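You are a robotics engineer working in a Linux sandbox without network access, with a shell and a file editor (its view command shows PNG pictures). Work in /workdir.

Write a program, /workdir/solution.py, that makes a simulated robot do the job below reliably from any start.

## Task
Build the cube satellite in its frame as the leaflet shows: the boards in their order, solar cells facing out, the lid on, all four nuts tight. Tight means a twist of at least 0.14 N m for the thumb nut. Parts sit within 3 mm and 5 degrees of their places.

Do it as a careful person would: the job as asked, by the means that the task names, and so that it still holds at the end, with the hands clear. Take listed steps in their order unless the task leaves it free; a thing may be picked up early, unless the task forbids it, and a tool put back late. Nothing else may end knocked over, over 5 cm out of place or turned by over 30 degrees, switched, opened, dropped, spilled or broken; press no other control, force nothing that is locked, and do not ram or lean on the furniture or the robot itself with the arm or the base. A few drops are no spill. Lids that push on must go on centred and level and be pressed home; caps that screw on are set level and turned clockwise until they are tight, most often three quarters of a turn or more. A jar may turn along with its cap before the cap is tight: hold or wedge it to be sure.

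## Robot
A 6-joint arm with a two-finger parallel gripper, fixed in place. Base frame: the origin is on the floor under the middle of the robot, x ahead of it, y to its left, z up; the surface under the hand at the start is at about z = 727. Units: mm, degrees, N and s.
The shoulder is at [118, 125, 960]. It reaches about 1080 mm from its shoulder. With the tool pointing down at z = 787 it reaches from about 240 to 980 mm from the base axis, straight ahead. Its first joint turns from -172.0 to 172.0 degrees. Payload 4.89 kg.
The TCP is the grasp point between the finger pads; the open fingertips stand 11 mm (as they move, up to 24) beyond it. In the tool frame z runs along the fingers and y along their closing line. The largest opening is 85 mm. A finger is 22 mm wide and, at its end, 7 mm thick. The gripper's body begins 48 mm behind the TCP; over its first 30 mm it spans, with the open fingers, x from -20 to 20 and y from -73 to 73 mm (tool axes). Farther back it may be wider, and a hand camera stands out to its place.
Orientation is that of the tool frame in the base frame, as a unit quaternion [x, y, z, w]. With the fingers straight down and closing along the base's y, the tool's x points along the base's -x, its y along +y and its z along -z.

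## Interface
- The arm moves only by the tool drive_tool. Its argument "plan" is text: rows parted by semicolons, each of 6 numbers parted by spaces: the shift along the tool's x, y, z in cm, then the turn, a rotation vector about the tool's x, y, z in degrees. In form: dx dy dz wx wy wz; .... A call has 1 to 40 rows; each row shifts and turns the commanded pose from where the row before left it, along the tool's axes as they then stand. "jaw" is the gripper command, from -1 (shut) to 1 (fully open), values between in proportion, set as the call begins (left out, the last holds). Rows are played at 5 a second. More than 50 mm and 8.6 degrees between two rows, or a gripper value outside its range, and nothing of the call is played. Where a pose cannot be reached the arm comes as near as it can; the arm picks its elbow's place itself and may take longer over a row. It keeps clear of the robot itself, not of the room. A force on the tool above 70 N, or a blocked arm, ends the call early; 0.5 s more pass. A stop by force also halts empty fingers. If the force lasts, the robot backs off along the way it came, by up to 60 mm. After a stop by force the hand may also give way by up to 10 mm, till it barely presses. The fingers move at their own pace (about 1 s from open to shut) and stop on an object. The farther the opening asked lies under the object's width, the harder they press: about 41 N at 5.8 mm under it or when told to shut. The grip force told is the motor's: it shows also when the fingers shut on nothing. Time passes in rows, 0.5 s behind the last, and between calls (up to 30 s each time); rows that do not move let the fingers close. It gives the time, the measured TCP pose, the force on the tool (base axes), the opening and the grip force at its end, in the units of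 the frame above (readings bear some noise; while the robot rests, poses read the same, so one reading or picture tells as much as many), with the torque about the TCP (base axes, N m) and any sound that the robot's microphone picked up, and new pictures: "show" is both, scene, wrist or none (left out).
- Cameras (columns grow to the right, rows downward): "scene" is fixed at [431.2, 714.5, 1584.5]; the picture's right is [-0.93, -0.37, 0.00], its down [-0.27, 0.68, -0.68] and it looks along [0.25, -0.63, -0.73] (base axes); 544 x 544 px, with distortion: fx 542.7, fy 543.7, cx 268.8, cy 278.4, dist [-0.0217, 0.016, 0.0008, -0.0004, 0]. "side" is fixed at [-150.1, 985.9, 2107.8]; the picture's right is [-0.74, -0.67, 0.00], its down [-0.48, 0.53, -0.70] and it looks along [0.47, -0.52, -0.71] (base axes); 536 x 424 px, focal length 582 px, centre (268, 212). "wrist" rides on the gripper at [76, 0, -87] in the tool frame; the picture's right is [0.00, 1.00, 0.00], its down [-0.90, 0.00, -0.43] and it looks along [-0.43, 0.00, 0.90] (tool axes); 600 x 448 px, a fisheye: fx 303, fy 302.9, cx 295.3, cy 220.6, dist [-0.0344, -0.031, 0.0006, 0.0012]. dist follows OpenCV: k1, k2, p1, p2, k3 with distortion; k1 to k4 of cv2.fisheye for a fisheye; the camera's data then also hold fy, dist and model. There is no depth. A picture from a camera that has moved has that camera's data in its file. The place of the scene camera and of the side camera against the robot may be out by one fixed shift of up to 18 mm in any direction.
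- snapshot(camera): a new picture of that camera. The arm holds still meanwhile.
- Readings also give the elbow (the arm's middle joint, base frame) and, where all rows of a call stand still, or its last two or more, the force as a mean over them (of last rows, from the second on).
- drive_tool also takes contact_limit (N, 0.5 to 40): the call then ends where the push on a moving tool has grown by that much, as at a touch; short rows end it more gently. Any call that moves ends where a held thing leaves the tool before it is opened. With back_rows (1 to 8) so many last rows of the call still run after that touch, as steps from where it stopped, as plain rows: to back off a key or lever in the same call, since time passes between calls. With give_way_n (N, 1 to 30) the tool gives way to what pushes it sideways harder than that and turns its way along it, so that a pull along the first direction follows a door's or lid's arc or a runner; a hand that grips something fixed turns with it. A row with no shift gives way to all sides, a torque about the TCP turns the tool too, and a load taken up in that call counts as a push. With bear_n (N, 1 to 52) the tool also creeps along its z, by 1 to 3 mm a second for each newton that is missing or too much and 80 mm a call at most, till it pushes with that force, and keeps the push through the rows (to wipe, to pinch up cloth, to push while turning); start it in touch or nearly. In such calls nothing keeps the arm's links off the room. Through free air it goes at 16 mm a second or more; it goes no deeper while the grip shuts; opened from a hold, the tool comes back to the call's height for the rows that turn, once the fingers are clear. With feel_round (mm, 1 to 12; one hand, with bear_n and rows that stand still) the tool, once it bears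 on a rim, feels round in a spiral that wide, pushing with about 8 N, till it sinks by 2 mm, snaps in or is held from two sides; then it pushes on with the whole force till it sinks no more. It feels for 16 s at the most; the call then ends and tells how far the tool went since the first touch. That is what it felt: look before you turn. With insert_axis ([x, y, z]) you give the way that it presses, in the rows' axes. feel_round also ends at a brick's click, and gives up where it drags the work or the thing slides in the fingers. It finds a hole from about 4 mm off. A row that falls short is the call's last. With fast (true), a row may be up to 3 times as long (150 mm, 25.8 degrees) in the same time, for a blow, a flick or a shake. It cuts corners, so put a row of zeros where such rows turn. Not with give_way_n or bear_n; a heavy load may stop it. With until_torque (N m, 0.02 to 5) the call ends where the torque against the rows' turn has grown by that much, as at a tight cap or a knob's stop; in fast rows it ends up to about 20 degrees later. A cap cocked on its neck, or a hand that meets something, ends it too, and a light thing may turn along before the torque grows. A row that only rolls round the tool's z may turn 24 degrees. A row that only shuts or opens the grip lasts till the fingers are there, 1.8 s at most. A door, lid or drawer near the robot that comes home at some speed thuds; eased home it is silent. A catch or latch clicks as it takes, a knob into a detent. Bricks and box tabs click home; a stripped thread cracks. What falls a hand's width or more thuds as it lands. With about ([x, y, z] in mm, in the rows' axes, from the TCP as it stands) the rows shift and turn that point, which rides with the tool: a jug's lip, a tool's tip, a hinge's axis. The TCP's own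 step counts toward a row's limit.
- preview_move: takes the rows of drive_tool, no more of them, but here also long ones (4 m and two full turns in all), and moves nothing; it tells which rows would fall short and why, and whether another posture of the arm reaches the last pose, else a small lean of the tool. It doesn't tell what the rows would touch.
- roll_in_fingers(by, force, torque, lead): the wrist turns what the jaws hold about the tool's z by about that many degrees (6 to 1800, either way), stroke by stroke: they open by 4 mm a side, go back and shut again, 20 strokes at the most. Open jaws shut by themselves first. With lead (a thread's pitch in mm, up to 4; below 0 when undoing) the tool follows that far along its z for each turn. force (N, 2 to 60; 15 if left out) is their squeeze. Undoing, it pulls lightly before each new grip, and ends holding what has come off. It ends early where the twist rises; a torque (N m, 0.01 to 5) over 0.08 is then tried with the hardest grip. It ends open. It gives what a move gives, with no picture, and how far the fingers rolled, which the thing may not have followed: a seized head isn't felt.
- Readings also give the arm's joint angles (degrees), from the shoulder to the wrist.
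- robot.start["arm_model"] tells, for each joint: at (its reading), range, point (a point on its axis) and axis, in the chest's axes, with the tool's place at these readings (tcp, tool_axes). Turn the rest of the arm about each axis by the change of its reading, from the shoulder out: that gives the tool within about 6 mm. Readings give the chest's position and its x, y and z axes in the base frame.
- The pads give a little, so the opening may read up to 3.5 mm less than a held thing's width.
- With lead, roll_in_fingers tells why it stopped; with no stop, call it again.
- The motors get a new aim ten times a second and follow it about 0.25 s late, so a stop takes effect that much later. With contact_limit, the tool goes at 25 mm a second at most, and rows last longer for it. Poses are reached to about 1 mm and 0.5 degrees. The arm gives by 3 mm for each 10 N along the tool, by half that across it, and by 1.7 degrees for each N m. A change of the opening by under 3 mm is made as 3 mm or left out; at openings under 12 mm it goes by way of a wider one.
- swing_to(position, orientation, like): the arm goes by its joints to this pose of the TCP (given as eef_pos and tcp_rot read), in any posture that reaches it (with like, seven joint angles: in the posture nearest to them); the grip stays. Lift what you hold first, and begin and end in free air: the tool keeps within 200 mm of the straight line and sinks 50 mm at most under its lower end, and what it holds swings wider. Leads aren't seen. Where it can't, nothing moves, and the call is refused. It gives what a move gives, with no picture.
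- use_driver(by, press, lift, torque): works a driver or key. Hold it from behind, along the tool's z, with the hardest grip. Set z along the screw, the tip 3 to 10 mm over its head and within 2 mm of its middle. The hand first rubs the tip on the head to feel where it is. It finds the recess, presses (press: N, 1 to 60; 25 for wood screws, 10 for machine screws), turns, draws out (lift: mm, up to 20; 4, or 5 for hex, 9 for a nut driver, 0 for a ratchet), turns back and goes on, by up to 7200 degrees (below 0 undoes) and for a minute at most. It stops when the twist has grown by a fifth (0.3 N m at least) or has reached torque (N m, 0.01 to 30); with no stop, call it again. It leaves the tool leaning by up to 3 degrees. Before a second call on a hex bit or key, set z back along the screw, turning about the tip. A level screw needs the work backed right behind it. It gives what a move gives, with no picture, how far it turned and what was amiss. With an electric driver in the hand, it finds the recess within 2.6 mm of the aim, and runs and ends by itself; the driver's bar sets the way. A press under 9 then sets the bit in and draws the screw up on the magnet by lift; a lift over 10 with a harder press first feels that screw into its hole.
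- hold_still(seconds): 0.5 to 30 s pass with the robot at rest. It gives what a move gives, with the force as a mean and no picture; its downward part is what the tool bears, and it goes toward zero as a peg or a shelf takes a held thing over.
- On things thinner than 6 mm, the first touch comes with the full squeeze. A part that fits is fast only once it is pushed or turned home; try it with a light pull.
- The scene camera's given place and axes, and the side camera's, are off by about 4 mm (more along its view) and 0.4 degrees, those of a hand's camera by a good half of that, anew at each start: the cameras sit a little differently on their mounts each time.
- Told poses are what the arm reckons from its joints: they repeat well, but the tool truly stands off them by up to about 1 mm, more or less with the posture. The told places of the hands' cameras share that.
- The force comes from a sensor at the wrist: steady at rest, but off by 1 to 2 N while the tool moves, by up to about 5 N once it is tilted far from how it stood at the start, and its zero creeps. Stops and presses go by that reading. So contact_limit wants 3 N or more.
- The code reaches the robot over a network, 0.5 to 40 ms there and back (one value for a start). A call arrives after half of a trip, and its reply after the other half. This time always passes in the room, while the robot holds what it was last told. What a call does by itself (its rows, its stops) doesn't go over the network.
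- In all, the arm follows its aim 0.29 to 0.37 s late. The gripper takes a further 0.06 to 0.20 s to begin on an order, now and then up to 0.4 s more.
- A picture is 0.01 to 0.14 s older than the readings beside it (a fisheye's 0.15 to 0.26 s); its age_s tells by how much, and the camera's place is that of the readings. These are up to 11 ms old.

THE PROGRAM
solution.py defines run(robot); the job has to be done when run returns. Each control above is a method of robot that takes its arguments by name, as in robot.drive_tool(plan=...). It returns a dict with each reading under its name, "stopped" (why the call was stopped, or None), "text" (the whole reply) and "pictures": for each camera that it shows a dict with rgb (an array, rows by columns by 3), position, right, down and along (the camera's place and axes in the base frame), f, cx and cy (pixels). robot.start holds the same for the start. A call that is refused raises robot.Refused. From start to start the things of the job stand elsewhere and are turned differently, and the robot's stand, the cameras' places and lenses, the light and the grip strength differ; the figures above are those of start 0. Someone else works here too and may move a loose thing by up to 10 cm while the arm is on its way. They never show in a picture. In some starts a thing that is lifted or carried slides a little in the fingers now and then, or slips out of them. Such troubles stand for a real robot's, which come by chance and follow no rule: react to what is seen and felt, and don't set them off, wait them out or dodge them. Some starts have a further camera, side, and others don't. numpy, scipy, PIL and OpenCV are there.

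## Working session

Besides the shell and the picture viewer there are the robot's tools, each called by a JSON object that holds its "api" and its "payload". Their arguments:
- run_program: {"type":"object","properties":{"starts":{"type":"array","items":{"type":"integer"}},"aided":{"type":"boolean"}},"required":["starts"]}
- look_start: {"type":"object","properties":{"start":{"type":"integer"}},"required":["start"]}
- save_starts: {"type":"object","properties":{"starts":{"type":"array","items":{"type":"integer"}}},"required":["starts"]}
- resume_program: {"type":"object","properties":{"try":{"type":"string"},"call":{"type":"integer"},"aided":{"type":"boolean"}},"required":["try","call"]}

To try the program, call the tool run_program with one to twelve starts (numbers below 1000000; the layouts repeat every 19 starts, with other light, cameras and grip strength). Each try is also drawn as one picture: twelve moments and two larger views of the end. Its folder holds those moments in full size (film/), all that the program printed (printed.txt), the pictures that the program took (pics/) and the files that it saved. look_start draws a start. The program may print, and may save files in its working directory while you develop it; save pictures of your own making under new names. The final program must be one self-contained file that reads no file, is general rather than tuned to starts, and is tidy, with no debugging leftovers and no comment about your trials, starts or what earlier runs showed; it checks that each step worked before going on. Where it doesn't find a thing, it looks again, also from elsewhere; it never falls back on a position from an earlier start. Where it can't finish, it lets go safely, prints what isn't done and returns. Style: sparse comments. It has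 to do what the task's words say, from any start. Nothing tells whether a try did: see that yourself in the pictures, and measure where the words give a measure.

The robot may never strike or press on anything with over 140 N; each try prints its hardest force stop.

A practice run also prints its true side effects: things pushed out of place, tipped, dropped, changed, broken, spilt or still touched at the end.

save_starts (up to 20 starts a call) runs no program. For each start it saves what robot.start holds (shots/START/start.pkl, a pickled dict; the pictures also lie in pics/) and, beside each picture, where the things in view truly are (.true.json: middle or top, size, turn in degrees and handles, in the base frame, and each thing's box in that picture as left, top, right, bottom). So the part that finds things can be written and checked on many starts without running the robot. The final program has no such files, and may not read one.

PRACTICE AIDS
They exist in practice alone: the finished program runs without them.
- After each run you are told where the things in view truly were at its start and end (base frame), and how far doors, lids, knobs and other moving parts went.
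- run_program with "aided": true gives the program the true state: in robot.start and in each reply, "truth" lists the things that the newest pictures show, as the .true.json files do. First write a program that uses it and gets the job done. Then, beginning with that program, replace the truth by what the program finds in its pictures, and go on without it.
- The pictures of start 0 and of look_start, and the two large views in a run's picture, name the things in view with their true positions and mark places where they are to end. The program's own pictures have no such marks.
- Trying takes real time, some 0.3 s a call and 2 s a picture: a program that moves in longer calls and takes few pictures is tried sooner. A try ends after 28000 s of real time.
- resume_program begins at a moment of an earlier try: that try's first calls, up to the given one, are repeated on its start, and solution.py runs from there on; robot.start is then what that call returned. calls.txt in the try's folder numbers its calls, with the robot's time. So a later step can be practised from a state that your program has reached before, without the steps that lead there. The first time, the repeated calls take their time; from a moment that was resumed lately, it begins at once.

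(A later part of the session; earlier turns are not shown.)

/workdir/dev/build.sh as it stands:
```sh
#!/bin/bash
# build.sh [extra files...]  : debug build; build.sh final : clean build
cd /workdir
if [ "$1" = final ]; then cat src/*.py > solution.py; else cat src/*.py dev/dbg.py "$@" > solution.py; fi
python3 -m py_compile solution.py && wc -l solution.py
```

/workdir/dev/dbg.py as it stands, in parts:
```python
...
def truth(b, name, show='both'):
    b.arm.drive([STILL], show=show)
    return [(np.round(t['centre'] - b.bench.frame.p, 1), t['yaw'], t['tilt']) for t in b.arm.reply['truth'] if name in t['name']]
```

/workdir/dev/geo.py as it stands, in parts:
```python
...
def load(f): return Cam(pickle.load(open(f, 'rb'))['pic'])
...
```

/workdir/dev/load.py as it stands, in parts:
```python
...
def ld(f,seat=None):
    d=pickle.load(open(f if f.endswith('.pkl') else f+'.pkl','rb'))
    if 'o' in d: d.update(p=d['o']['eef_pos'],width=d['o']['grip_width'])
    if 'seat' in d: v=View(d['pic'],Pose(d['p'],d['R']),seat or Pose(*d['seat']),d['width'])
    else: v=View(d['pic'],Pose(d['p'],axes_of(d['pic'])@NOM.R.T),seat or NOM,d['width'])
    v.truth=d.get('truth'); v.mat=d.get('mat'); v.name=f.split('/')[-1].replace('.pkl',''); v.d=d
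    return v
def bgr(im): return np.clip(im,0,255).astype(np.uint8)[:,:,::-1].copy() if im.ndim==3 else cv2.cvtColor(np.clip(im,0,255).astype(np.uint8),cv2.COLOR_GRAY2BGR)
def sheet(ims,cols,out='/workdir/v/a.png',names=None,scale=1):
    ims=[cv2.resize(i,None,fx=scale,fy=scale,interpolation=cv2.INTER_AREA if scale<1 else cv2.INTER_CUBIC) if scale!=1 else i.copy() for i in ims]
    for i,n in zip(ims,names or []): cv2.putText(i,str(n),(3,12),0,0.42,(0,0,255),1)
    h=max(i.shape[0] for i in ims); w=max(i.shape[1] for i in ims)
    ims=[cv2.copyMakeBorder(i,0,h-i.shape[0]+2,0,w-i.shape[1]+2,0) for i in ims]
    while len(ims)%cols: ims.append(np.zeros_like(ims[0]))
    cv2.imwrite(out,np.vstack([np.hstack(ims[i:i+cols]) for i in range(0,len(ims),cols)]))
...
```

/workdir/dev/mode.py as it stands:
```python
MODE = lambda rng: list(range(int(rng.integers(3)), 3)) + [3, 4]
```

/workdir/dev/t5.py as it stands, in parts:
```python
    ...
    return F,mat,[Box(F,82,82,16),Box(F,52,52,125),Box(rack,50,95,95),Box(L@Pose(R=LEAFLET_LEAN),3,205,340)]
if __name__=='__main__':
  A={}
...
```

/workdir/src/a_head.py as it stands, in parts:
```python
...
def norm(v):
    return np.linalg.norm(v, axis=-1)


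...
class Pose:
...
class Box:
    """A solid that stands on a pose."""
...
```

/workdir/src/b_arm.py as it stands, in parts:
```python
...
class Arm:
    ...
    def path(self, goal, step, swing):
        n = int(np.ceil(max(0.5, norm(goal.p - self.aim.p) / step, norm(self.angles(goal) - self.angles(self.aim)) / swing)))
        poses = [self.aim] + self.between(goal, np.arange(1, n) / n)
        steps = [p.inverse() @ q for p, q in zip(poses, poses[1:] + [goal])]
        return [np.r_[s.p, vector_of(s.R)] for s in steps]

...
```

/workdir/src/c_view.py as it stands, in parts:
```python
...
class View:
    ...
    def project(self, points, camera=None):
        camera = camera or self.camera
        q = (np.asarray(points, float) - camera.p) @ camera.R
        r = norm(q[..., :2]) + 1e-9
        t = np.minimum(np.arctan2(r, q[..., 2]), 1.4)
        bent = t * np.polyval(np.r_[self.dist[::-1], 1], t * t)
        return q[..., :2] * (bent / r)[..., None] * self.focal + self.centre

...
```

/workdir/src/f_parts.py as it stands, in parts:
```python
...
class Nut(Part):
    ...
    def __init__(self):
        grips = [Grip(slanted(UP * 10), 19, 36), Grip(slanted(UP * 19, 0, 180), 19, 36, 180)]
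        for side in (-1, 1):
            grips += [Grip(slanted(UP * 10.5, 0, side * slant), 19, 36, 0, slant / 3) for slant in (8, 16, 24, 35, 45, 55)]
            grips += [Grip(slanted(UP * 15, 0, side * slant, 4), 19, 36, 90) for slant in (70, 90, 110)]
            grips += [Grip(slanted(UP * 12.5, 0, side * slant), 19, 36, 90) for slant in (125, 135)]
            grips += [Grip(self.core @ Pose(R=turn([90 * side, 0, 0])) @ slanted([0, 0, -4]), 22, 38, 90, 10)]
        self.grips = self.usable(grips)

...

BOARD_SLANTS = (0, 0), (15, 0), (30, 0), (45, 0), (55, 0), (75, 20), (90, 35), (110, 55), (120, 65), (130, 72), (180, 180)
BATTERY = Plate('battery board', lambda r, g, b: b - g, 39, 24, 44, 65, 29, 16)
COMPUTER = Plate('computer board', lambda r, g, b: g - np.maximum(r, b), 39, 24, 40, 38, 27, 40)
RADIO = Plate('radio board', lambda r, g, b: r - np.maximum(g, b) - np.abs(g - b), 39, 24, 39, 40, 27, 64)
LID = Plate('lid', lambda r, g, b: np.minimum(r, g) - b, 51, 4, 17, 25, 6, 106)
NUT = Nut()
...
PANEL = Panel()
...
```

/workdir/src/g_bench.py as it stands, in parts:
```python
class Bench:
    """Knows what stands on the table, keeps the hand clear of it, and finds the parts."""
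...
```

{"api": "run_program", "payload": {"starts": [1,4], "aided": true}}

```text
start 1: the program ran to its end; ended at 339 s after 179 calls; force stops 0; side effects: none; picture: runs/024_start1/film.png
truly, at the start (base frame, mm): battery board middle [851.0, 287.0, 749.0], turned -40.0 degrees; computer board middle [828.0, 100.0, 747.0], turned 102.0 degrees; radio board middle [649.0, -80.0, 746.0], turned 1.0 degrees; solar panel middle [785.0, -305.0, 776.0], turned -180.0 degrees; solar panel middle [785.0, -351.0, 776.0], turned -180.0 degrees; solar panel middle [785.0, -399.0, 776.0], turned 180.0 degrees; solar panel middle [785.0, -445.0, 776.0], turned -180.0 degrees; antenna lid middle [815.0, -195.0, 735.0], turned -119.0 degrees; thumb nut middle [640.0, 132.0, 738.0], turned -72.0 degrees; thumb nut middle [914.0, 127.0, 738.0], turned 22.0 degrees; thumb nut middle [671.0, 195.0, 738.0], turned -134.0 degrees; thumb nut middle [733.0, -72.0, 738.0], turned 47.0 degrees
truly, at the end (base frame, mm): battery board middle [865.0, -30.0, 765.0], turned -90.0 degrees; computer board middle [865.0, -30.0, 787.0], turned -90.0 degrees; radio board middle [729.0, -64.0, 746.0], turned -102.0 degrees; solar panel middle [934.0, -218.0, 728.0], turned 0.0 degrees; solar panel middle [851.0, -43.0, 839.0], turned 171.0 degrees; solar panel middle [785.0, -399.0, 776.0], turned 180.0 degrees; solar panel middle [785.0, -445.0, 776.0], turned -180.0 degrees; antenna lid middle [815.0, -195.0, 735.0], turned -119.0 degrees; thumb nut middle [640.0, 132.0, 738.0], turned -72.0 degrees; thumb nut middle [914.0, 127.0, 738.0], turned 22.0 degrees; thumb nut middle [671.0, 195.0, 738.0], turned -134.0 degrees; leaflet middle [1076.0, 5.0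, 860.0], turned -84.0 degrees
FELL radio board [-136.  -34.   19.] -102.0 0
FELL solar panel [  69. -188.    1.] 0.0 90
FELL solar panel [-14. -13. 112.] 171.0 44

start 4: the program ran to its end; ended at 372 s after 206 calls; force stops 0; side effects: none; picture: runs/024_start4/film.png
truly, at the start (base frame, mm): battery board middle [838.0, 143.0, 749.0], turned -177.0 degrees; computer board middle [924.0, 312.0, 747.0], turned -19.0 degrees; radio board middle [759.0, 251.0, 746.0], turned -69.0 degrees; solar panel middle [735.0, -255.0, 776.0], turned 180.0 degrees; solar panel middle [735.0, -301.0, 776.0], turned 180.0 degrees; solar panel middle [735.0, -349.0, 776.0], turned 180.0 degrees; solar panel middle [735.0, -395.0, 776.0], turned 180.0 degrees; antenna lid middle [618.0, -99.0, 735.0], turned -150.0 degrees; thumb nut middle [687.0, 365.0, 738.0], turned -95.0 degrees; thumb nut middle [567.0, 59.0, 738.0], turned 138.0 degrees; thumb nut middle [590.0, 269.0, 738.0], turned 69.0 degrees; thumb nut middle [663.0, 93.0, 738.0], turned -6.0 degrees
truly, at the end (base frame, mm): battery board middle [816.0, 20.0, 765.0], turned -90.0 degrees; computer board middle [880.0, 148.0, 747.0], turned 104.0 degrees; radio board middle [781.0, 165.0, 746.0], turned 123.0 degrees; solar panel middle [849.0, -230.0, 728.0], turned 7.0 degrees; solar panel middle [819.0, 16.0, 831.0], turned -178.0 degrees; solar panel middle [735.0, -349.0, 776.0], turned 180.0 degrees; solar panel middle [735.0, -395.0, 776.0], turned 180.0 degrees; antenna lid middle [618.0, -99.0, 735.0], turned -150.0 degrees; thumb nut middle [687.0, 365.0, 738.0], turned -95.0 degrees; thumb nut middle [567.0, 59.0, 738.0], turned 138.0 degrees; thumb nut middle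 [590.0, 269.0, 738.0], turned 69.0 degrees; thumb nut middle [663.0, 93.0, 738.0], turned -6.0 degrees; leaflet middle [1020.0, 14.0, 860.0], turned -90.0 degrees
FELL computer board [ 62. 127.  20.] 111.0 180
FELL radio board [-34. 145.  19.] 123.0 180
FELL solar panel [  34. -250.    1.] 7.0 90
FELL solar panel [  4.  -4. 104.] -178.0 0
```

```bash
cd /workdir; sed -i 's/(130, 72), (180, 180)/(130, 72), (179, 179)/; s/Grip(slanted(UP \* 19, 0, 180), 19, 36, 180)/Grip(slanted(UP * 19, 0, 179), 19, 36, 179)/' src/f_parts.py
cat > dev/cases.py <<'E'
from load import *
KINDS={k.name:k for k in (BATTERY,COMPUTER,RADIO,LID,NUT,PANEL)}
def bench_of(f):
    d=pickle.load(open(f,'rb')); fallen=set()
    def rich(o):
        if isinstance(o,tuple) and o and isinstance(o[0],str):
            if o[0]=='Pose': return Pose(o[1],o[2])
            if o[0]=='Part': return KINDS[o[1]]
            x=Box.__new__(Box); x.pose,x.half=rich(o[1]),o[2]; return x
        if isinstance(o,list): return [rich(x) for x in o]
        if isinstance(o,dict): return {KINDS[k]:rich(v) for k,v in o.items()}
        return o
    b=Bench(None)
    for k,v in d['bench'].items(): setattr(b,k,rich(v))
    return b
class Case:
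    def __init__(s,f):
        s.__dict__.update(pickle.load(open(f,'rb'))); s.dir=os.path.dirname(f); s.k=f.split('case')[-1][:-4]
        s.name=s.dir.split('/')[-1].replace('_start','s')+'/'+s.k; s.kind=KINDS[s.kind]; s.centre=np.array(s.truth['centre'],float)
    def bench(s): return bench_of(f'{s.dir}/state{s.k}.pkl')
    def views(s,which): return [ld(glob.glob(f'{s.dir}/{n:03d}_*.pkl')[0]) for n in getattr(s,which)]
def cases(*pats): return [Case(f) for p in pats or ['*'] for f in sorted(glob.glob(f'/workdir/runs/{p}/case*.pkl'))]
def crop(v,p,half,size=200,im=None):
    c=v.project(p); r=half*303/norm(p-v.camera.p); k=size/2/r
    M=np.array([[k,0,size/2-k*c[0]],[0,k,size/2-k*c[1]]])
    return cv2.warpAffine(bgr(v.rgb) if im is None else bgr(im),M,(size,size),flags=cv2.INTER_LINEAR),M
if __name__=='__main__':
    ims=[];names=[]
    for c in cases(*sys.argv[1:]):
        vs=c.views('close'); ims+=[crop(v,c.centre,max(30,1.9*c.kind.half))[0] for v in vs]+[np.zeros((200,200,3),np.uint8)]*(4-len(vs)); names+=[c.name,str(c.truth['tilt']),'','']
    sheet(ims,8,names=names)
E
cd dev; python3 cases.py '024*'; cd ..; grep -hE "PUSH|ENTER|GAP" runs/024_start*/log.txt; echo 'MODE = lambda rng: list(range(3 + int(rng.integers(4)), 8))' > dev/mode.py; dev/build.sh dev/collect.py dev/mode.py
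```

```text
ENTER battery board [  0.6  -0.  101. ] -0.1 -6.0
PUSH [-3.1  3.3  0.2]
GAP battery board -0.7
ENTER computer board [-0.  -0.3 77.6] 0.1 -5.4
PUSH [-3.7  2.8  0.3]
GAP computer board -0.1
ENTER battery board [ 0.9  0.8 42.6] 0.3 -64.4
PUSH [-5.3  5.1  0.4]
GAP battery board -0.46
1371 solution.py
```

View /workdir/v/a.png

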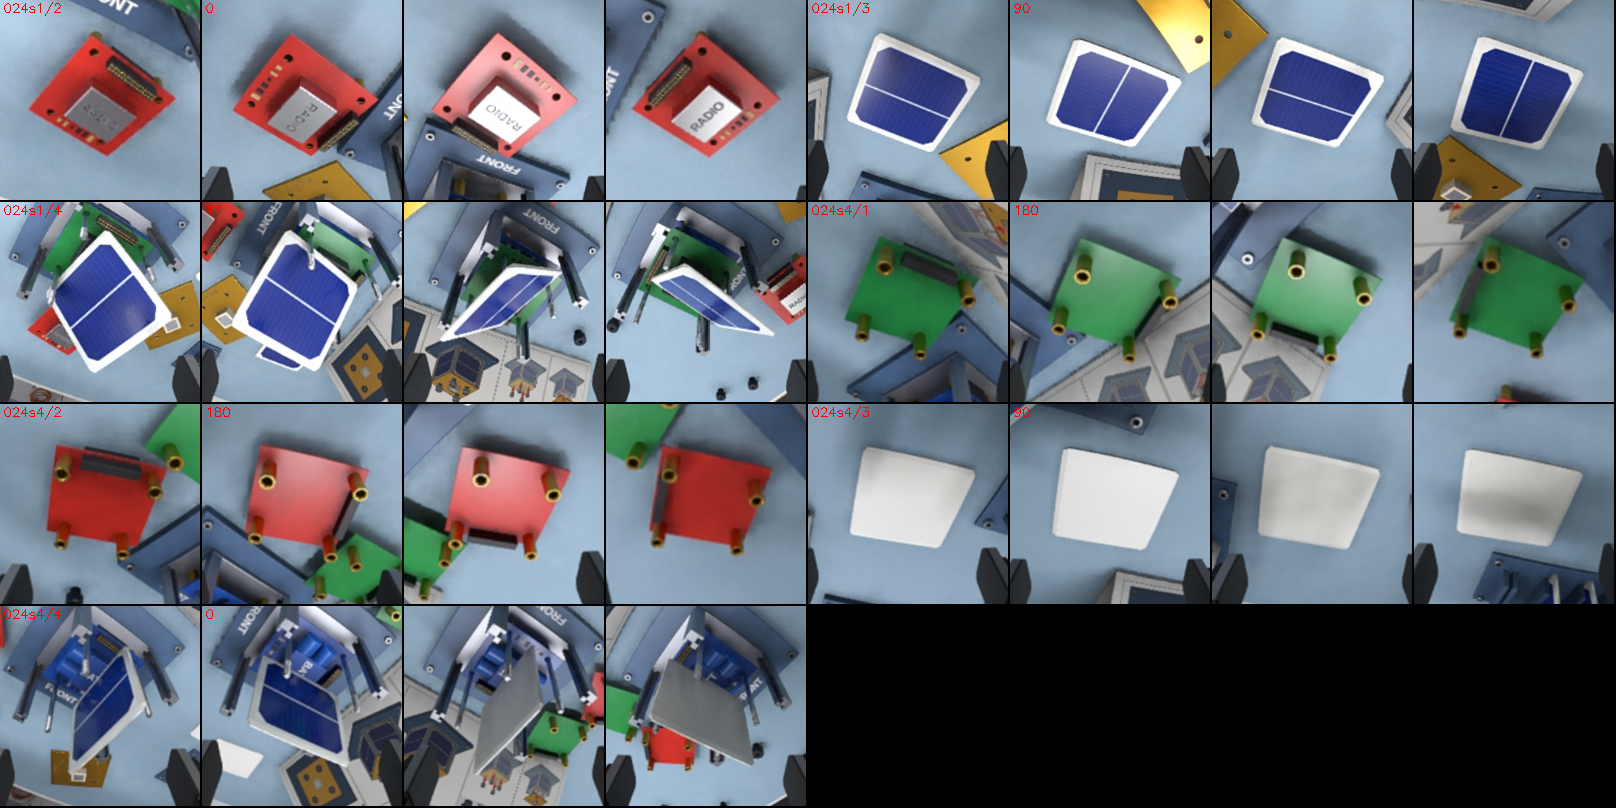

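```bash
cd /workdir && ls && wc -l src/*.py dev/*.py && cat dev/build.sh && cat dev/mode.py dev/collect.py dev/dbg.py
```

```text
__pycache__
dev
ds
pics
runs
shots
solution.py
src
start0
v
   131 src/a_head.py
   176 src/b_arm.py
    62 src/c_view.py
   100 src/d_fit.py
    55 src/e_frame.py
   271 src/f_parts.py
   155 src/g_bench.py
   296 src/h_job.py
    44 dev/ba0.py
    64 dev/base.py
    31 dev/cases.py
    41 dev/collect.py
    83 dev/dbg.py
    25 dev/e1.py
    28 dev/e14.py
    29 dev/e15.py
    31 dev/e2.py
    28 dev/e3.py
    39 dev/e4.py
    63 dev/e5.py
    10 dev/e6.py
    62 dev/e7.py
    15 dev/e8.py
    49 dev/e9.py
    47 dev/geo.py
    22 dev/lay.py
    32 dev/load.py
     1 dev/mode.py
    15 dev/mont.py
     5 dev/show.py
    31 dev/stats.py
    15 dev/t1.py
    18 dev/t2.py
    21 dev/t3.py
    18 dev/t4.py
    30 dev/t5.py
    25 dev/t6.py
     9 dev/t7.py
     5 dev/t8.py
    23 dev/v1.py
    15 dev/v2.py
     7 dev/v3.py
    13 dev/x1.py
    28 dev/x2.py
    21 dev/x3.py
  2289 total
#!/bin/bash
# build.sh [extra files...]  : debug build; build.sh final : clean build
cd /workdir
if [ "$1" = final ]; then cat src/*.py > solution.py; else cat src/*.py dev/dbg.py "$@" > solution.py; fi
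python3 -m py_compile solution.py && wc -l solution.py
MODE = lambda rng: list(range(3 + int(rng.integers(4)), 8))
# practice only: lets parts go on purpose and photographs them
def run(robot):
    b = Builder(robot); arm, bench = b.arm, b.bench
    rng = np.random.default_rng(int(abs(np.sum(robot.start['pictures']['wrist']['rgb'][::7, ::7].astype(int)))))
    bench.find_frame(); bench.survey()
    steps = b.steps()
    drops = MODE(rng)
    for k, step in enumerate(steps[:max(drops) + 1]):
        kind, goal = (NUT, step[2]) if k >= 8 else step[2:]
        try:
            if k not in drops:
                step[1](*step[2:]); continue
            start = bench.leads[kind][0].p
            b.take(kind, goal)
            way = (start - goal.p) * [1, 1, 0]; far = norm(way); way /= far
            d = rng.choice([rng.uniform(3, 40), rng.uniform(40, 110), rng.uniform(110, max(120, far))], p=[.3, .45, .25])
            at = level(goal.p + way * d, goal.yaw + rng.normal() * d / 8).at_height(bench.table + (142 if d < 125 else rng.uniform(95, 140)))
            b.carry(at); b.release(14); print('DROP', kind.name, round(d))
        except Slipped:
            print('SLIP', kind.name)
        except Trouble as e:
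            print('TROUBLE', e); break
        arm.holding = False; b.kind = None
        place = arm.pose.p * [1, 1, 0] + UP * (bench.table + 20)
        arm.rise(bench.table + 240)
        n0 = N[0]; wide = bench.look_round(place, (220, 260)); n1 = N[0]
        arm.drive([STILL], show='both')
        known = [(p @ kd.core).p for kd, p in bench.fitted + bench.loose() if kd is kind]
        T = [t for t in arm.reply['truth'] + [t for v in range(0) for t in []] if kind.name in t['name'] and (kind.count == 1 or all(norm(t['centre'] - p) > 12 for p in known))]
        if not T: print('FELL', kind.name, 'not seen'); continue
        t = min(T, key=lambda t: norm((t['centre'] - place)[:2]))
        print('FELL', kind.name, (t['centre'] - bench.frame.p).round(), t['yaw'], t['tilt'])
        save_state(b, f'state{k}.pkl')
        rough = level(np.array(t['centre'], float)).raised(-kind.height / 2)
        bench.note(kind, rough, True)
        bench.look_round(np.array(t['centre']) + rng.normal(size=3) * kind.half / 6, (100, 135, 170, 210))
        pickle.dump(dict(kind=kind.name, truth=t, wide=range(n0 + 1, n1 + 1), close=range(n1 + 1, N[0] + 1), place=place), open(f'case{k}.pkl', 'wb'))
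        bench.leads[kind].remove(rough); bench.leads[kind].append(rough)
        if kind is PANEL: bench.leads[kind].pop(); bench.fitted.append((kind, rough))
        if t['foot_top_z'][1] > bench.table + 90 and norm((t['centre'] - bench.frame.p)[:2]) < 70 and kind is not NUT: bench.fixed.append(Box(bench.frame, 90, 90, t['foot_top_z'][1] - bench.table))
Builder.run_down = Builder.tighten = lambda *a: None


# ---- debug wrapper (never part of the final program) ----
import pickle, sys, time
np.set_printoptions(suppress=True, precision=2, linewidth=200)
LOG = open('log.txt', 'w', buffering=1)
_print = print
def print(*a):
    _print(*a, file=LOG)
    if not str(a[0]).isupper() or a[0] in ('SLIP', 'FELL', 'TROUBLE'): _print(*a)
def who(depth=2):
    f = sys._getframe(depth); n = []
    while f and f.f_code.co_name != 'run':
        if f.f_code.co_name not in ('_drive', '_look', 'attempt', '<listcomp>', 'go', 'move', '_read'): n.append(f.f_code.co_name)
        f = f.f_back
    return '>'.join(n[::-1])
_r = Arm.read
def _read(self, reply):
    _r(self, reply)
    if hasattr(self, 'aim'):
        _print(f"{reply['time']:.1f} {who()} p {self.pose.p.round(1)} a {self.angles(self.pose).round(1)} F {self.force.round(1)} M {reply['moment']} w {self.width} g {reply['gripper_force']} {(self.stopped or '')[:90]}", *[k for k in reply if 'reach' in k], file=LOG)
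Arm.read = _read
_l = Arm.look; N = [0]
def _look(self):
    v = _l(self); N[0] += 1; w = who(); b = BUILDER[0]
    name = f"{N[0]:03d}_{w.replace('>look_from', '').replace('>look', '').split('>')[-1]}"
    held = b.held and b.arm.holding and (b.held.p, b.held.R)
    pickle.dump(dict(pic=v.picture, p=v.tool.p, R=v.tool.R, width=v.width, truth=self.reply.get('truth'), seat=(self.seat.p, self.seat.R), mat=b.bench.mat, held=held, kind=b.kind and b.kind.name,
                     frame=b.bench.frame and (b.bench.frame.p, b.bench.frame.R), time=self.reply['time']), open(name + '.pkl', 'wb'))
    _print('   PIC', name, file=LOG)
    if held and self.reply.get('truth'):
        c = (v.tool @ b.held)(UP * getattr(b.kind, 'height', 89) / 2)
        T = [t for t in self.reply['truth'] if b.kind.name in t['name']]
        if T:
            t = min(T, key=lambda t: norm(t['centre'] - c))
            _print('   HELD', b.kind.name, 'true-believed (tool axes)', ((t['centre'] - c) @ v.tool.R).round(1), 'yaw', t['yaw'], round((v.tool @ b.held).yaw, 1), 'tilt', t['tilt'], file=LOG)
    return v
Arm.look = _look
BUILDER = []
_i = Builder.__init__
def _init(self, robot):
    BUILDER[:] = [self]; _i(self, robot)
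Builder.__init__ = _init
def save_state(b, name):
    arm = b.arm; robot = arm.robot; arm.robot = None
    def plain(o):
        if isinstance(o, Pose): return ('Pose', o.p, o.R, o in b.bench.fallen)
        if isinstance(o, Part): return ('Part', o.name)
        if isinstance(o, set): return set()
        if isinstance(o, tuple): return [plain(x) for x in o]
        if isinstance(o, Box): return ('Box', plain(o.pose), o.half)
        if isinstance(o, list): return [plain(x) for x in o]
        if isinstance(o, dict): return {k.name: plain(v) for k, v in o.items()}
        return o
    d = dict(bench={k: plain(v) for k, v in vars(b.bench).items() if k != 'arm'}, seat=plain(arm.seat), told=plain(arm.told_seat), model=robot.start['arm_model'])
    arm.robot = robot
    pickle.dump(d, open(name, 'wb'))
def load_state(robot, name):
    d = pickle.load(open(name, 'rb'))
    kinds = {k.name: k for k in (BATTERY, COMPUTER, RADIO, LID, NUT, PANEL)}
    fallen = set()
    def rich(o):
        if isinstance(o, tuple) and o and isinstance(o[0], str):
            if o[0] == 'Pose':
                p = Pose(o[1], o[2])
                if o[3]: fallen.add(p)
                return p
            if o[0] == 'Part': return kinds[o[1]]
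            x = Box.__new__(Box); x.pose, x.half = rich(o[1]), o[2]; return x
        if isinstance(o, list): return [rich(x) for x in o]
        if isinstance(o, dict): return {kinds[k]: rich(v) for k, v in o.items()}
        return o
    robot.start['arm_model'] = d['model']
    if 'wrist' not in robot.start.get('pictures', {}):
        robot.start['pictures'] = robot.snapshot(camera='wrist')['pictures']
    b = Builder(robot)
    for k, v in d['bench'].items(): setattr(b.bench, k, rich(v))
    b.bench.fallen = fallen
    b.arm.seat, b.arm.told_seat = rich(d['seat']), rich(d['told'])
    return b
def truth(b, name, show='both'):
    b.arm.drive([STILL], show=show)
    return [(np.round(t['centre'] - b.bench.frame.p, 1), t['yaw'], t['tilt']) for t in b.arm.reply['truth'] if name in t['name']]
```

```bash
cd /workdir && cat src/a_head.py src/b_arm.py
```

```text
"""Builds the cube satellite: three boards, four solar panels, the lid and four thumb nuts."""
import contextlib
import functools
import itertools

import cv2
import numpy as np
from scipy import ndimage
from scipy.optimize import least_squares
from scipy.spatial.transform import Rotation

DOWN = np.diag([-1.0, 1.0, -1.0])
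UP = np.array([0.0, 0.0, 1.0])
STILL = np.zeros(6)
TABLE = 727.0
APPROACH = 45.0


class Trouble(Exception):
    """A step that didn't work and may be tried again."""


class Slipped(Trouble):
    """A part left the fingers."""


class Failure(Exception):
    """A step that can't be put right."""


def norm(v):
    return np.linalg.norm(v, axis=-1)


def wrap(angle):
    return (angle + 180) % 360 - 180


def turn(vector):
    return Rotation.from_rotvec(vector, degrees=True).as_matrix()


def vector_of(R):
    return Rotation.from_matrix(R).as_rotvec(degrees=True)


def heading(v):
    return np.degrees(np.arctan2(v[1], v[0]))


class Pose:
    def __init__(self, p=(0, 0, 0), R=np.eye(3)):
        self.p, self.R = np.array(p, float), R

    def __matmul__(self, other):
        return Pose(self(other.p), self.R @ other.R)

    def __call__(self, points):
        return np.asarray(points, float) @ self.R.T + self.p

    def inverse(self):
        return Pose(-self.R.T @ self.p, self.R.T)

    def shifted(self, v):
        return Pose(self.p + v, self.R)

    def raised(self, height):
        return self.shifted(UP * height)

    def at_height(self, z):
        return self.raised(z - self.p[2])

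    def nudged(self, d):
        """Shifted by d[:3] and turned by d[3:], in its own axes."""
        return self @ Pose(d[:3], turn(d[3:]))

    def tipped(self, vector):
        return Pose(self.p, turn(vector) @ self.R)

    @property
    def yaw(self):
        return heading(self.R[:, 0])

    @property
    def tilt(self):
        return np.degrees(np.arccos(np.clip(self.R[2, 2], -1, 1)))


def level(p, yaw=0.0):
    return Pose(p, turn(UP * yaw))


def hand_at(p, yaw=0.0):
    """Fingers down; the camera is on the side opposite to the heading yaw."""
    return Pose(p, turn(UP * yaw) @ DOWN)


def leaning(p, angles):
    """A hand's pose from its lean about x and y and its heading."""
    return hand_at(p, angles[2]).tipped([angles[0], angles[1], 0])


def lean_of(up):
    """The level rotation vector that takes the vertical to this direction."""
    axis = np.cross(UP, up)
    return axis / (norm(axis) + 1e-12) * np.degrees(np.arctan2(norm(axis), up[2]))


class Box:
    """A solid that stands on a pose."""

    def __init__(self, pose, half_x, half_y, height):
        self.pose, self.half = pose @ Pose(UP * height / 2), np.array([half_x, half_y, height / 2])

    def points(self):
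        return self.pose(np.array(list(itertools.product(np.linspace(-1, 1, 5), repeat=3))) * self.half)

    def distances(self, points):
        beyond = np.abs(self.pose.inverse()(points)) - self.half
        return norm(np.maximum(beyond, 0)) + np.minimum(beyond.max(-1), 0)

    def crossing(self, points, way, margin=0.0):
        """How far along a way each point enters and leaves the box."""
        start, way = self.pose.inverse()(points), way @ self.pose.R + 1e-9
        a, b = ((side * (self.half + margin) - start) / way for side in (-1, 1))
        return np.minimum(a, b).max(-1), np.maximum(a, b).min(-1)

    def lift(self, points, margin):
        """How far the points have to rise to pass over the box."""
        enter, leave = self.crossing(points, UP, margin)
        return leave[enter < leave].max(initial=-np.inf)


def tip_length(width):
    """How far the fingertips stand beyond the TCP at an opening."""
    return np.sqrt(57.5 ** 2 - (width / 2 - 5.5) ** 2) - 33


@functools.lru_cache(None)
def hand_pieces(width):
    """The hand as convex pieces in the tool frame, each filled with points."""
    h, t = width / 2, tip_length(width)
    finger = [((-11, 11, h, h + 7, t), (-11, 11, h, h + 7, t - 8)),
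              ((-11, 11, h, h + 13, t - 8), (-11, 11, h, h + 13, t - 38)),
              ((-14, 14, h, h + 31, t - 40), (-8, 8, 40, 70, -68 - 0.3 * width)),
              ((-20, 20, h, h + 15, t - 38), (-20, 20, 5, 25, -78))]
    mirrored = [[(x0, x1, -y1, -y0, z) for x0, x1, y0, y1, z in piece] for piece in finger]
    body = [((-20, 20, -25, 25, -48), (-20, 20, -42, 42, -103)),
            ((-38, 38, -38, 38, -103), (-40, 40, -40, 40, -200)),
            ((-54, -34, -18, 18, -81), (-54, -34, -18, 18, -120)),
            ((62, 88, -14, 14, -85), (38, 100, -14, 14, -120))]
    return [np.array([(x, y, z) for x0, x1, y0, y1, z in np.linspace(*piece, 7)
                      for x in np.linspace(x0, x1, 4) for y in np.linspace(y0, y1, 4)])
            for piece in finger + mirrored + body]


class Arm:
    """Moves the tool to poses in the base frame and keeps the latest readings."""

    def __init__(self, robot):
        self.robot = robot
        model = robot.start['arm_model']
        point = np.array(model['point']) + robot.start['chest position']
        tcp = np.array(model['tcp']) + robot.start['chest position']
        side, wrist = np.array(model['axis'][1]), np.array(model['axis'][5])
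        self.base = point[0]
        self.offset = (point[5] - point[0]) @ side
        self.links = sum(norm(np.cross(point[b] - point[a], side)) for a, b in ((1, 3), (3, 4)))
        self.knuckle = abs((point[6] - point[5]) @ wrist)
        self.length = norm(np.cross(tcp - point[5], wrist))
        self.roll_limit = model['range'][6][1] - 4
        self.holding = False
        self.read(robot.start)
        self.resync()
        picture = robot.start['pictures']['wrist']
        self.seat = self.told_seat = self.pose.inverse() @ Pose(picture['position'], axes_of(picture))

    def read(self, reply):
        self.reply = reply
        self.pose = Pose(reply['eef_pos'], Rotation.from_quat(reply['tcp_rot']).as_matrix())
        self.force = np.array(reply.get('mean force', reply['wrist_force']), float)
        self.width = reply['grip_width']
        self.stopped = reply['stopped']

    def resync(self):
        self.aim = self.pose.shifted(-self.force * [0.15, 0.15, 0.3])
        self.samples = 0

    def joints(self, pose):
        """The first joint's angle, the common axis of the next three, and the wrist's two centres."""
        wrist = pose.p - self.length * pose.R[:, 2]
        first = heading(wrist - self.base) - np.degrees(np.arcsin(min(1, self.offset / norm((wrist - self.base)[:2]))))
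        side = turn(UP * first)[:, 1]
        out = np.cross(pose.R[:, 2], side)
        return first, side, wrist, wrist - self.knuckle * out / norm(out)

    def posture(self, pose):
        """First joint, last joint and the spare length of the arm at a pose."""
        first, side, _, knuckle = self.joints(pose)
        spare = self.links - norm(knuckle - self.offset * side - self.base)
        return first, np.degrees(np.arctan2(side @ pose.R[:, 0], side @ pose.R[:, 1])), spare

    def reaches(self, pose, spare=8.0, ease=0.0):
        """Whether the arm gets to a pose with its wrist some degrees off its limits."""
        first, roll, left = self.posture(pose)
        outward, sideways, up = pose.R[:, 2] @ turn(UP * first)
        return (left >= spare and abs(roll) <= self.roll_limit - ease and abs(sideways) < np.cos(np.radians(17 + ease))
                and -105 < np.degrees(np.arctan2(outward, -up)) < 65)

    def body(self, pose, *widths):
        """Points of the hand at some openings, and of the wrist."""
        _, side, wrist, knuckle = self.joints(pose)
        ball = 55 * np.r_[np.eye(3), -np.eye(3)]
        hand = np.concatenate([piece for width in widths for piece in hand_pieces(round(width))])
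        return np.concatenate([pose(hand), wrist + ball, knuckle + ball, knuckle - self.offset * side + ball])

    def within_reach(self, pose, spare=8.0, pivot=0.0):
        """The pose, leant outward as far as the arm's length requires, about a point along the fingers."""
        for _ in range(12):
            first, _, left = self.posture(pose)
            if left > spare - 0.1:
                break
            lean = turn(UP * first)[:, 1] * np.degrees((left - spare) / (self.length + pivot))
            pose = (pose @ Pose(UP * pivot)).tipped(lean) @ Pose(-UP * pivot)
        return pose

    def angles(self, pose):
        lean = lean_of(-pose.R[:, 2])
        first, roll, _ = self.posture(pose)
        yaw = heading((turn(-lean) @ pose.R @ DOWN)[:, 0])
        return np.r_[lean[:2], first - roll + wrap(yaw - first + roll)]

    def between(self, goal, shares):
        """Poses on the way to a goal."""
        start, a, b = self.aim, self.angles(self.aim), self.angles(goal)
        spare = min(8.0, self.posture(start)[2], self.posture(goal)[2])
        return [self.within_reach(leaning(start.p + t * (goal.p - start.p), a + t * (b - a)), spare) for t in shares]

    def path(self, goal, step, swing):
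        n = int(np.ceil(max(0.5, norm(goal.p - self.aim.p) / step, norm(self.angles(goal) - self.angles(self.aim)) / swing)))
        poses = [self.aim] + self.between(goal, np.arange(1, n) / n)
        steps = [p.inverse() @ q for p, q in zip(poses, poses[1:] + [goal])]
        return [np.r_[s.p, vector_of(s.R)] for s in steps]

    def drive(self, rows, width=None, **options):
        if width is not None:
            options['jaw'] = float(np.clip(width / 42.5 - 1, -1, 1))
        plan = '; '.join(' '.join(f'{v:.4f}' for v in row / [10, 10, 10, 1, 1, 1]) for row in rows)
        self.read(self.robot.drive_tool(plan=plan, **options))
        for row in rows:
            self.aim = self.aim.nudged(row)
        error = self.aim.inverse() @ self.pose
        loaded = norm(self.force) > 3.5
        if self.stopped or 'bear_n' in options or (norm(error.p) > 3 and not loaded):
            self.resync()
        elif not loaded:
            # The aim can't be read back, so it is averaged from the readings.
            self.samples += 1
            self.aim = self.aim.nudged(np.r_[error.p, vector_of(error.R)] * max(1 / self.samples, 0.25))
        if self.holding and (self.width < 1.2 or 'left the tool' in (self.stopped or '')):
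            self.holding = False
            raise Slipped('a part slipped out of the fingers')
        return not self.stopped

    def go(self, goal, step=40.0, swing=8.0, rest=0, **options):
        rows = self.path(goal, step, swing) + [STILL] * rest
        while len(rows) > 40:
            early = {k: v for k, v in options.items() if k != 'show'}
            if not self.drive(rows[:36], **early):
                return False
            rows = rows[36:]
        return self.drive(rows, **options)

    def move(self, goal, **options):
        if not self.go(goal, **options):
            raise Trouble('the arm was stopped on its way')

    def rise(self, height, **options):
        if self.aim.p[2] < height - 2:
            self.move(self.within_reach(self.aim.at_height(height), 4), **options)

    def lower(self, goal, limit=5.0):
        """Goes on slowly; tells whether it got there without a touch."""
        return self.go(goal, step=4, contact_limit=limit)

    def settle(self, goal):
        """Goes to a pose and corrects a sideways error larger than the arm's own steps."""
        self.move(goal, step=20, rest=1)
        for _ in range(2):
            error = (goal.p - self.pose.p) * [1, 1, 0]
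            if norm(error) > 0.65:
                self.move(self.aim.shifted(0.6 * error))

    def roll(self, angle, step, pitch=0.0, **options):
        """Turns the hand clockwise about the fingers; tells whether nothing stopped it."""
        n = int(np.ceil(abs(angle) / step + 1e-6))
        return self.drive([np.array([0, 0, pitch / 360, 0, 0, 1]) * angle / n] * n, **options)

    def grip(self, width):
        self.drive([STILL], width=width)
        return self.width

    def look(self):
        self.drive([STILL] * 2, show='wrist')
        picture = self.reply['pictures']['wrist']
        # The camera's axes are told more finely than the tool's.
        return View(picture, Pose(self.pose.p, axes_of(picture) @ self.told_seat.R.T), self.seat, self.width)
```

```bash
cd /workdir && cat src/c_view.py src/d_fit.py src/e_frame.py
```

```text
def lookup(image, uv):
    flat = uv.reshape(-1, 2).astype(np.float32)
    padded = np.pad(flat, ((0, -len(flat) % 1024), (0, 0))).reshape(-1, 1024, 2)
    values = cv2.remap(image, padded, None, cv2.INTER_LINEAR)
    return values.reshape(-1, *image.shape[2:])[:len(flat)].reshape(uv.shape[:-1] + image.shape[2:])


def grid(half, step):
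    t = np.arange(-round(half / step), round(half / step) + 1) * step
    return np.stack(np.meshgrid(t, t, [0.0], indexing='ij'), -1)[:, :, 0]


def axes_of(picture):
    return np.array([picture[k] for k in ('right', 'down', 'along')], float).T


class View:
    """A picture of the hand camera, with the pose of the tool that took it."""

    def __init__(self, picture, tool, seat, width):
        self.picture, self.tool, self.width = picture, tool, width
        self.camera = tool @ seat
        self.rgb = picture['rgb'].astype(np.float32)
        self.focal = np.array([picture['f'], picture.get('fy', picture['f'])])
        self.centre = np.array([picture['cx'], picture['cy']])
        self.dist = np.array(picture['dist'], float)
        self.clear = self.unhidden()

    def unhidden(self):
        """1 where a pixel shows the room, 0 on the hand and outside the lens."""
        mask = np.zeros(self.rgb.shape[:2], np.uint8)
        cv2.circle(mask, tuple(self.centre.astype(int)), int(0.97 * self.focal[0]), 1, -1)
        for piece in hand_pieces(round(self.width))[:9]:
            cv2.fillConvexPoly(mask, cv2.convexHull(self.project(self.tool(piece)).astype(np.int32)), 0)
        return cv2.erode(mask, np.ones((7, 7)), borderValue=0).astype(np.float32)

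    def project(self, points, camera=None):
        camera = camera or self.camera
        q = (np.asarray(points, float) - camera.p) @ camera.R
        r = norm(q[..., :2]) + 1e-9
        t = np.minimum(np.arctan2(r, q[..., 2]), 1.4)
        bent = t * np.polyval(np.r_[self.dist[::-1], 1], t * t)
        return q[..., :2] * (bent / r)[..., None] * self.focal + self.centre

    def sample(self, points):
        return lookup(self.rgb, self.project(points))

    def sees(self, points):
        return lookup(self.clear, self.project(points)) > 0.5

    def plan(self, pose, half, step):
        """The square round a pose, seen along its z; rows go along its x."""
        return self.sample(pose(grid(half, step)))

    def hide(self, boxes):
        """Leaves out of all searches what these boxes cover."""
        for box in boxes:
            pixels = self.project(box.points())
            cv2.fillConvexPoly(self.clear, cv2.convexHull(pixels.astype(np.int32)), 0)
        return self


def rectangle(half_x, half_y, z=0.0, count=9):
    """Points of an outline and their outward normals."""
    t = np.linspace(-0.88, 0.88, count)[:, None]
    normals = np.repeat([[1.0, 0, 0], [-1, 0, 0], [0, 1, 0], [0, -1, 0]], count, axis=0)
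    points = (normals + np.tile(t, (4, 1)) * np.cross(UP, normals)) * [half_x, half_y, 0] + UP * z
    return points, normals


def joined(*outlines):
    return tuple(np.concatenate(part) for part in zip(*outlines))


def spread(pose, reach, step, yaws=(0,)):
    """Positions and rotations round a pose."""
    places = pose(grid(reach, step).reshape(-1, 3))
    turns = np.array([pose.R @ turn(UP * yaw) for yaw in yaws])
    return np.repeat(places, len(turns), axis=0), np.tile(turns, (len(places), 1, 1))


def best_outline(view, image, outline, poses, gaps, contrast):
    """The pose at which the image is most clearly higher inside the outline than outside."""
    points, normals = outline
    sides = np.concatenate([points + side * gap * normals for side in (-1, 1) for gap in gaps])
    pixels = view.project(np.einsum('nij,kj->nki', poses[1], sides) + poses[0][:, None])
    inner, outer = np.split(lookup(image, pixels), 2, axis=1)
    seen = np.minimum(*np.split(lookup(view.clear, pixels), 2, axis=1))
    scores = (np.tanh((inner - outer) / contrast) * seen).sum(1) / np.maximum(seen.sum(1), 0.7 * seen.shape[1])
    i = scores.argmax()
    return scores[i], Pose(poses[0][i], poses[1][i])


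def summits(values, size, count):
    """Cells of the highest local maxima of a map."""
    cells = np.argwhere((values == ndimage.maximum_filter(values, size)) & (values > 0))
    return [tuple(c) for c in sorted(cells, key=lambda c: -values[tuple(c)])[:count]]


def ring_mean(image, inner, outer, step):
    radius = norm(grid(outer, step))
    zone = ((radius >= inner) & (radius <= outer)).astype(np.float32)
    return cv2.filter2D(image.astype(np.float32), -1, zone / zone.sum())


def find_spot(view, pose, reach, radius, rim, dark=True):
    """The pixel of a round spot near a pose: a dark one, or any that differs from its surround."""
    step = 0.25
    if not view.sees(pose.p):
        return None
    picture = view.plan(pose, reach + rim, step)
    picture = -picture.mean(-1) if dark else norm(picture - np.median(picture, axis=(0, 1)))
    distance = norm(grid(rim, step))
    pattern = cv2.GaussianBlur((distance < radius).astype(np.float32), (0, 0), 0.7 / step)
    scores = cv2.matchTemplate(picture, pattern, cv2.TM_CCOEFF_NORMED, mask=(distance < rim).astype(np.float32))
    scores = np.nan_to_num(scores, posinf=0, neginf=0)
    i, j = np.unravel_index(scores.argmax(), scores.shape)
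    if scores[i, j] < 0.75 or not (0 < i < len(scores) - 1 and 0 < j < len(scores) - 1):
        return None
    fine = [0.5 * (a - c) / (a - 2 * b + c - 1e-9) for a, b, c in (scores[i - 1:i + 2, j], scores[i, j - 1:j + 2])]
    return view.project(pose(np.r_[(np.add([i, j], fine) - len(scores) // 2) * step, 0]))


def find_edges(view, pose, outline, reach):
    """Outline points with the pixel and the direction of the sharpest change across each."""
    points, normals = outline
    t = np.linspace(-reach - 1, reach + 1, 41)
    across = points[:, None] + t[:, None] * normals[:, None]
    along = np.cross(UP, normals)[:, None]
    colours = sum(view.sample(pose(across + a * along)) for a in (-1.5, -0.75, 0, 0.75, 1.5)) / 5
    change = norm(ndimage.gaussian_filter1d(colours, 0.5 / (t[1] - t[0]), axis=1, order=1)) / (t[1] - t[0])
    k = np.clip((change * (1 - 0.3 * np.abs(t / reach))).argmax(1), 1, len(t) - 2)
    a, b, c = (change[np.arange(len(k)), k + d] for d in (-1, 0, 1))
    shift = t[k] + (t[1] - t[0]) * np.clip(0.5 * (a - c) / (a - 2 * b + c - 1e-9), -1, 1)
    found = points + shift[:, None] * normals
    pixels = view.project(pose(found))
    direction = view.project(pose(found + along[:, 0])) - pixels
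    direction = direction[:, ::-1] * [1, -1] / norm(direction)[:, None]
    good = (b > 4) & (np.abs(shift) < reach) & view.sees(pose(points))
    return points[good], pixels[good], direction[good]


def refine(view, pose, outline, holes, freedom, reaches, dark=True):
    """Fits a pose to edges and holes. Gives it with the share of edges and the number of holes that agree."""
    def errors(x):
        moved = pose.nudged(x * freedom)
        misses = view.project(moved(spots)) - centres
        return np.r_[((view.project(moved(points)) - pixels) * direction).sum(1) / 0.6, misses.ravel() / 0.25, x]

    x = np.zeros(6)
    for reach in reaches:
        moved = pose.nudged(x * freedom)
        points, pixels, direction = find_edges(view, moved, outline, reach)
        found = [find_spot(view, moved @ Pose(hole), reach, 3.0, 4.8, dark) for hole in holes]
        spots = np.reshape([h for h, f in zip(holes, found) if f is not None], (-1, 3))
        centres = np.reshape([f for f in found if f is not None], (-1, 2))
        x = least_squares(errors, x, loss='soft_l1' if reach > 2 else 'cauchy', f_scale=1.5).x
    left = errors(x)
    share = (np.abs(left[:len(points)]) < 2).sum() / max(1, view.sees(moved(outline[0])).sum())
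    return pose.nudged(x * freedom), share, (norm(left[len(points):-6].reshape(-1, 2)) < 5).sum()


# Frame axes: x from the FRONT side to the connector, z up from the table.
SCREWS = np.array([[x, y, 15.0] for x in (-71, 71) for y in (-71, 71)])
RODS = np.array([[30.0, 30, 0], [-30, -24, 0], [30, -30, 0], [-30, 24, 0]])
POST_TOP, ROD_TOP, THREAD_PITCH = 106, 123, 0.8


def table_below(view, z, step):
    return level(view.camera.p * [1, 1, 0] + UP * z)(grid(1.2 * (view.camera.p[2] - z), step))


def find_frame(view, table):
    """Rough pose of the frame: a pale floor on a dark plate that has writing on one side."""
    pale = np.log(view.rgb.min(-1) + 8)
    places = table_below(view, table + 12, 4)
    below = lookup(pale, view.project(places))
    floor, plate, mat = (ring_mean(below, a, b, 4) for a, b in ((0, 45), (62, 80), (110, 125)))
    likeness = np.minimum(floor - plate, 2 * (mat - plate)) * (ring_mean(view.sees(places), 0, 80, 4) > 0.9)
    points, normals = rectangle(80, 80, 8, 6)
    outline = joined(rectangle(50.5, 50.5, 16, 12), (points, -normals))
    tries = [best_outline(view, pale, outline, spread(level([*places[cell][:2], table]), 30, 5, range(-45, 45, 5)), (3, 7), 0.15)
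             for cell in summits(likeness, 15, 5)]
    score, pose = max(tries, key=lambda t: t[0], default=(0, None))
    if score < 0.45:
        return None
    pose = best_outline(view, pale, outline, spread(pose, 7, 1, range(-6, 7)), (1.5, 4), 0.3)[1]
    label = np.array([[x, y, 8.0] for x in range(-72, -58) for y in range(-22, 23)])
    sides = [pose.nudged([0, 0, 0, 0, 0, a]) for a in (0, 90, 180, 270)]
    return max(sides, key=lambda side: np.percentile(view.sample(side(label))[:, 0], 85))


def calibrate(views, frame, seat):
    """Fits the frame's pose and the camera's seat on the hand to the screws seen in all views."""
    def unpack(x):
        return frame.nudged([x[0], x[1], x[2], 0, 0, x[3]]), seat.nudged(x[4:])

    def errors(x):
        pose, mount = unpack(x)
        misses = [view.project(pose(screw), view.tool @ mount) - pixel for view, screw, pixel in seen]
        return np.r_[np.ravel(misses), x[4:] / [12, 12, 12, 1, 1, 1]]

    x = np.zeros(10)
    for reach, scale in ((9, 2.0), (3, 0.5), (1.5, 0.4)):
        pose, mount = unpack(x)
        seen = []
        for view in views:
            view.camera = view.tool @ mount
            pixels = [find_spot(view, pose @ Pose(screw), reach, 1.8, 3.2) for screw in SCREWS]
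            seen += [(view, screw, pixel) for screw, pixel in zip(SCREWS, pixels) if pixel is not None]
        if len(seen) < 12:
            return None
        x = least_squares(errors, x, loss='cauchy', f_scale=scale).x
    misses = norm(errors(x)[:-6].reshape(-1, 2))
    return unpack(x) if (misses < 0.8).sum() >= 14 else None
```

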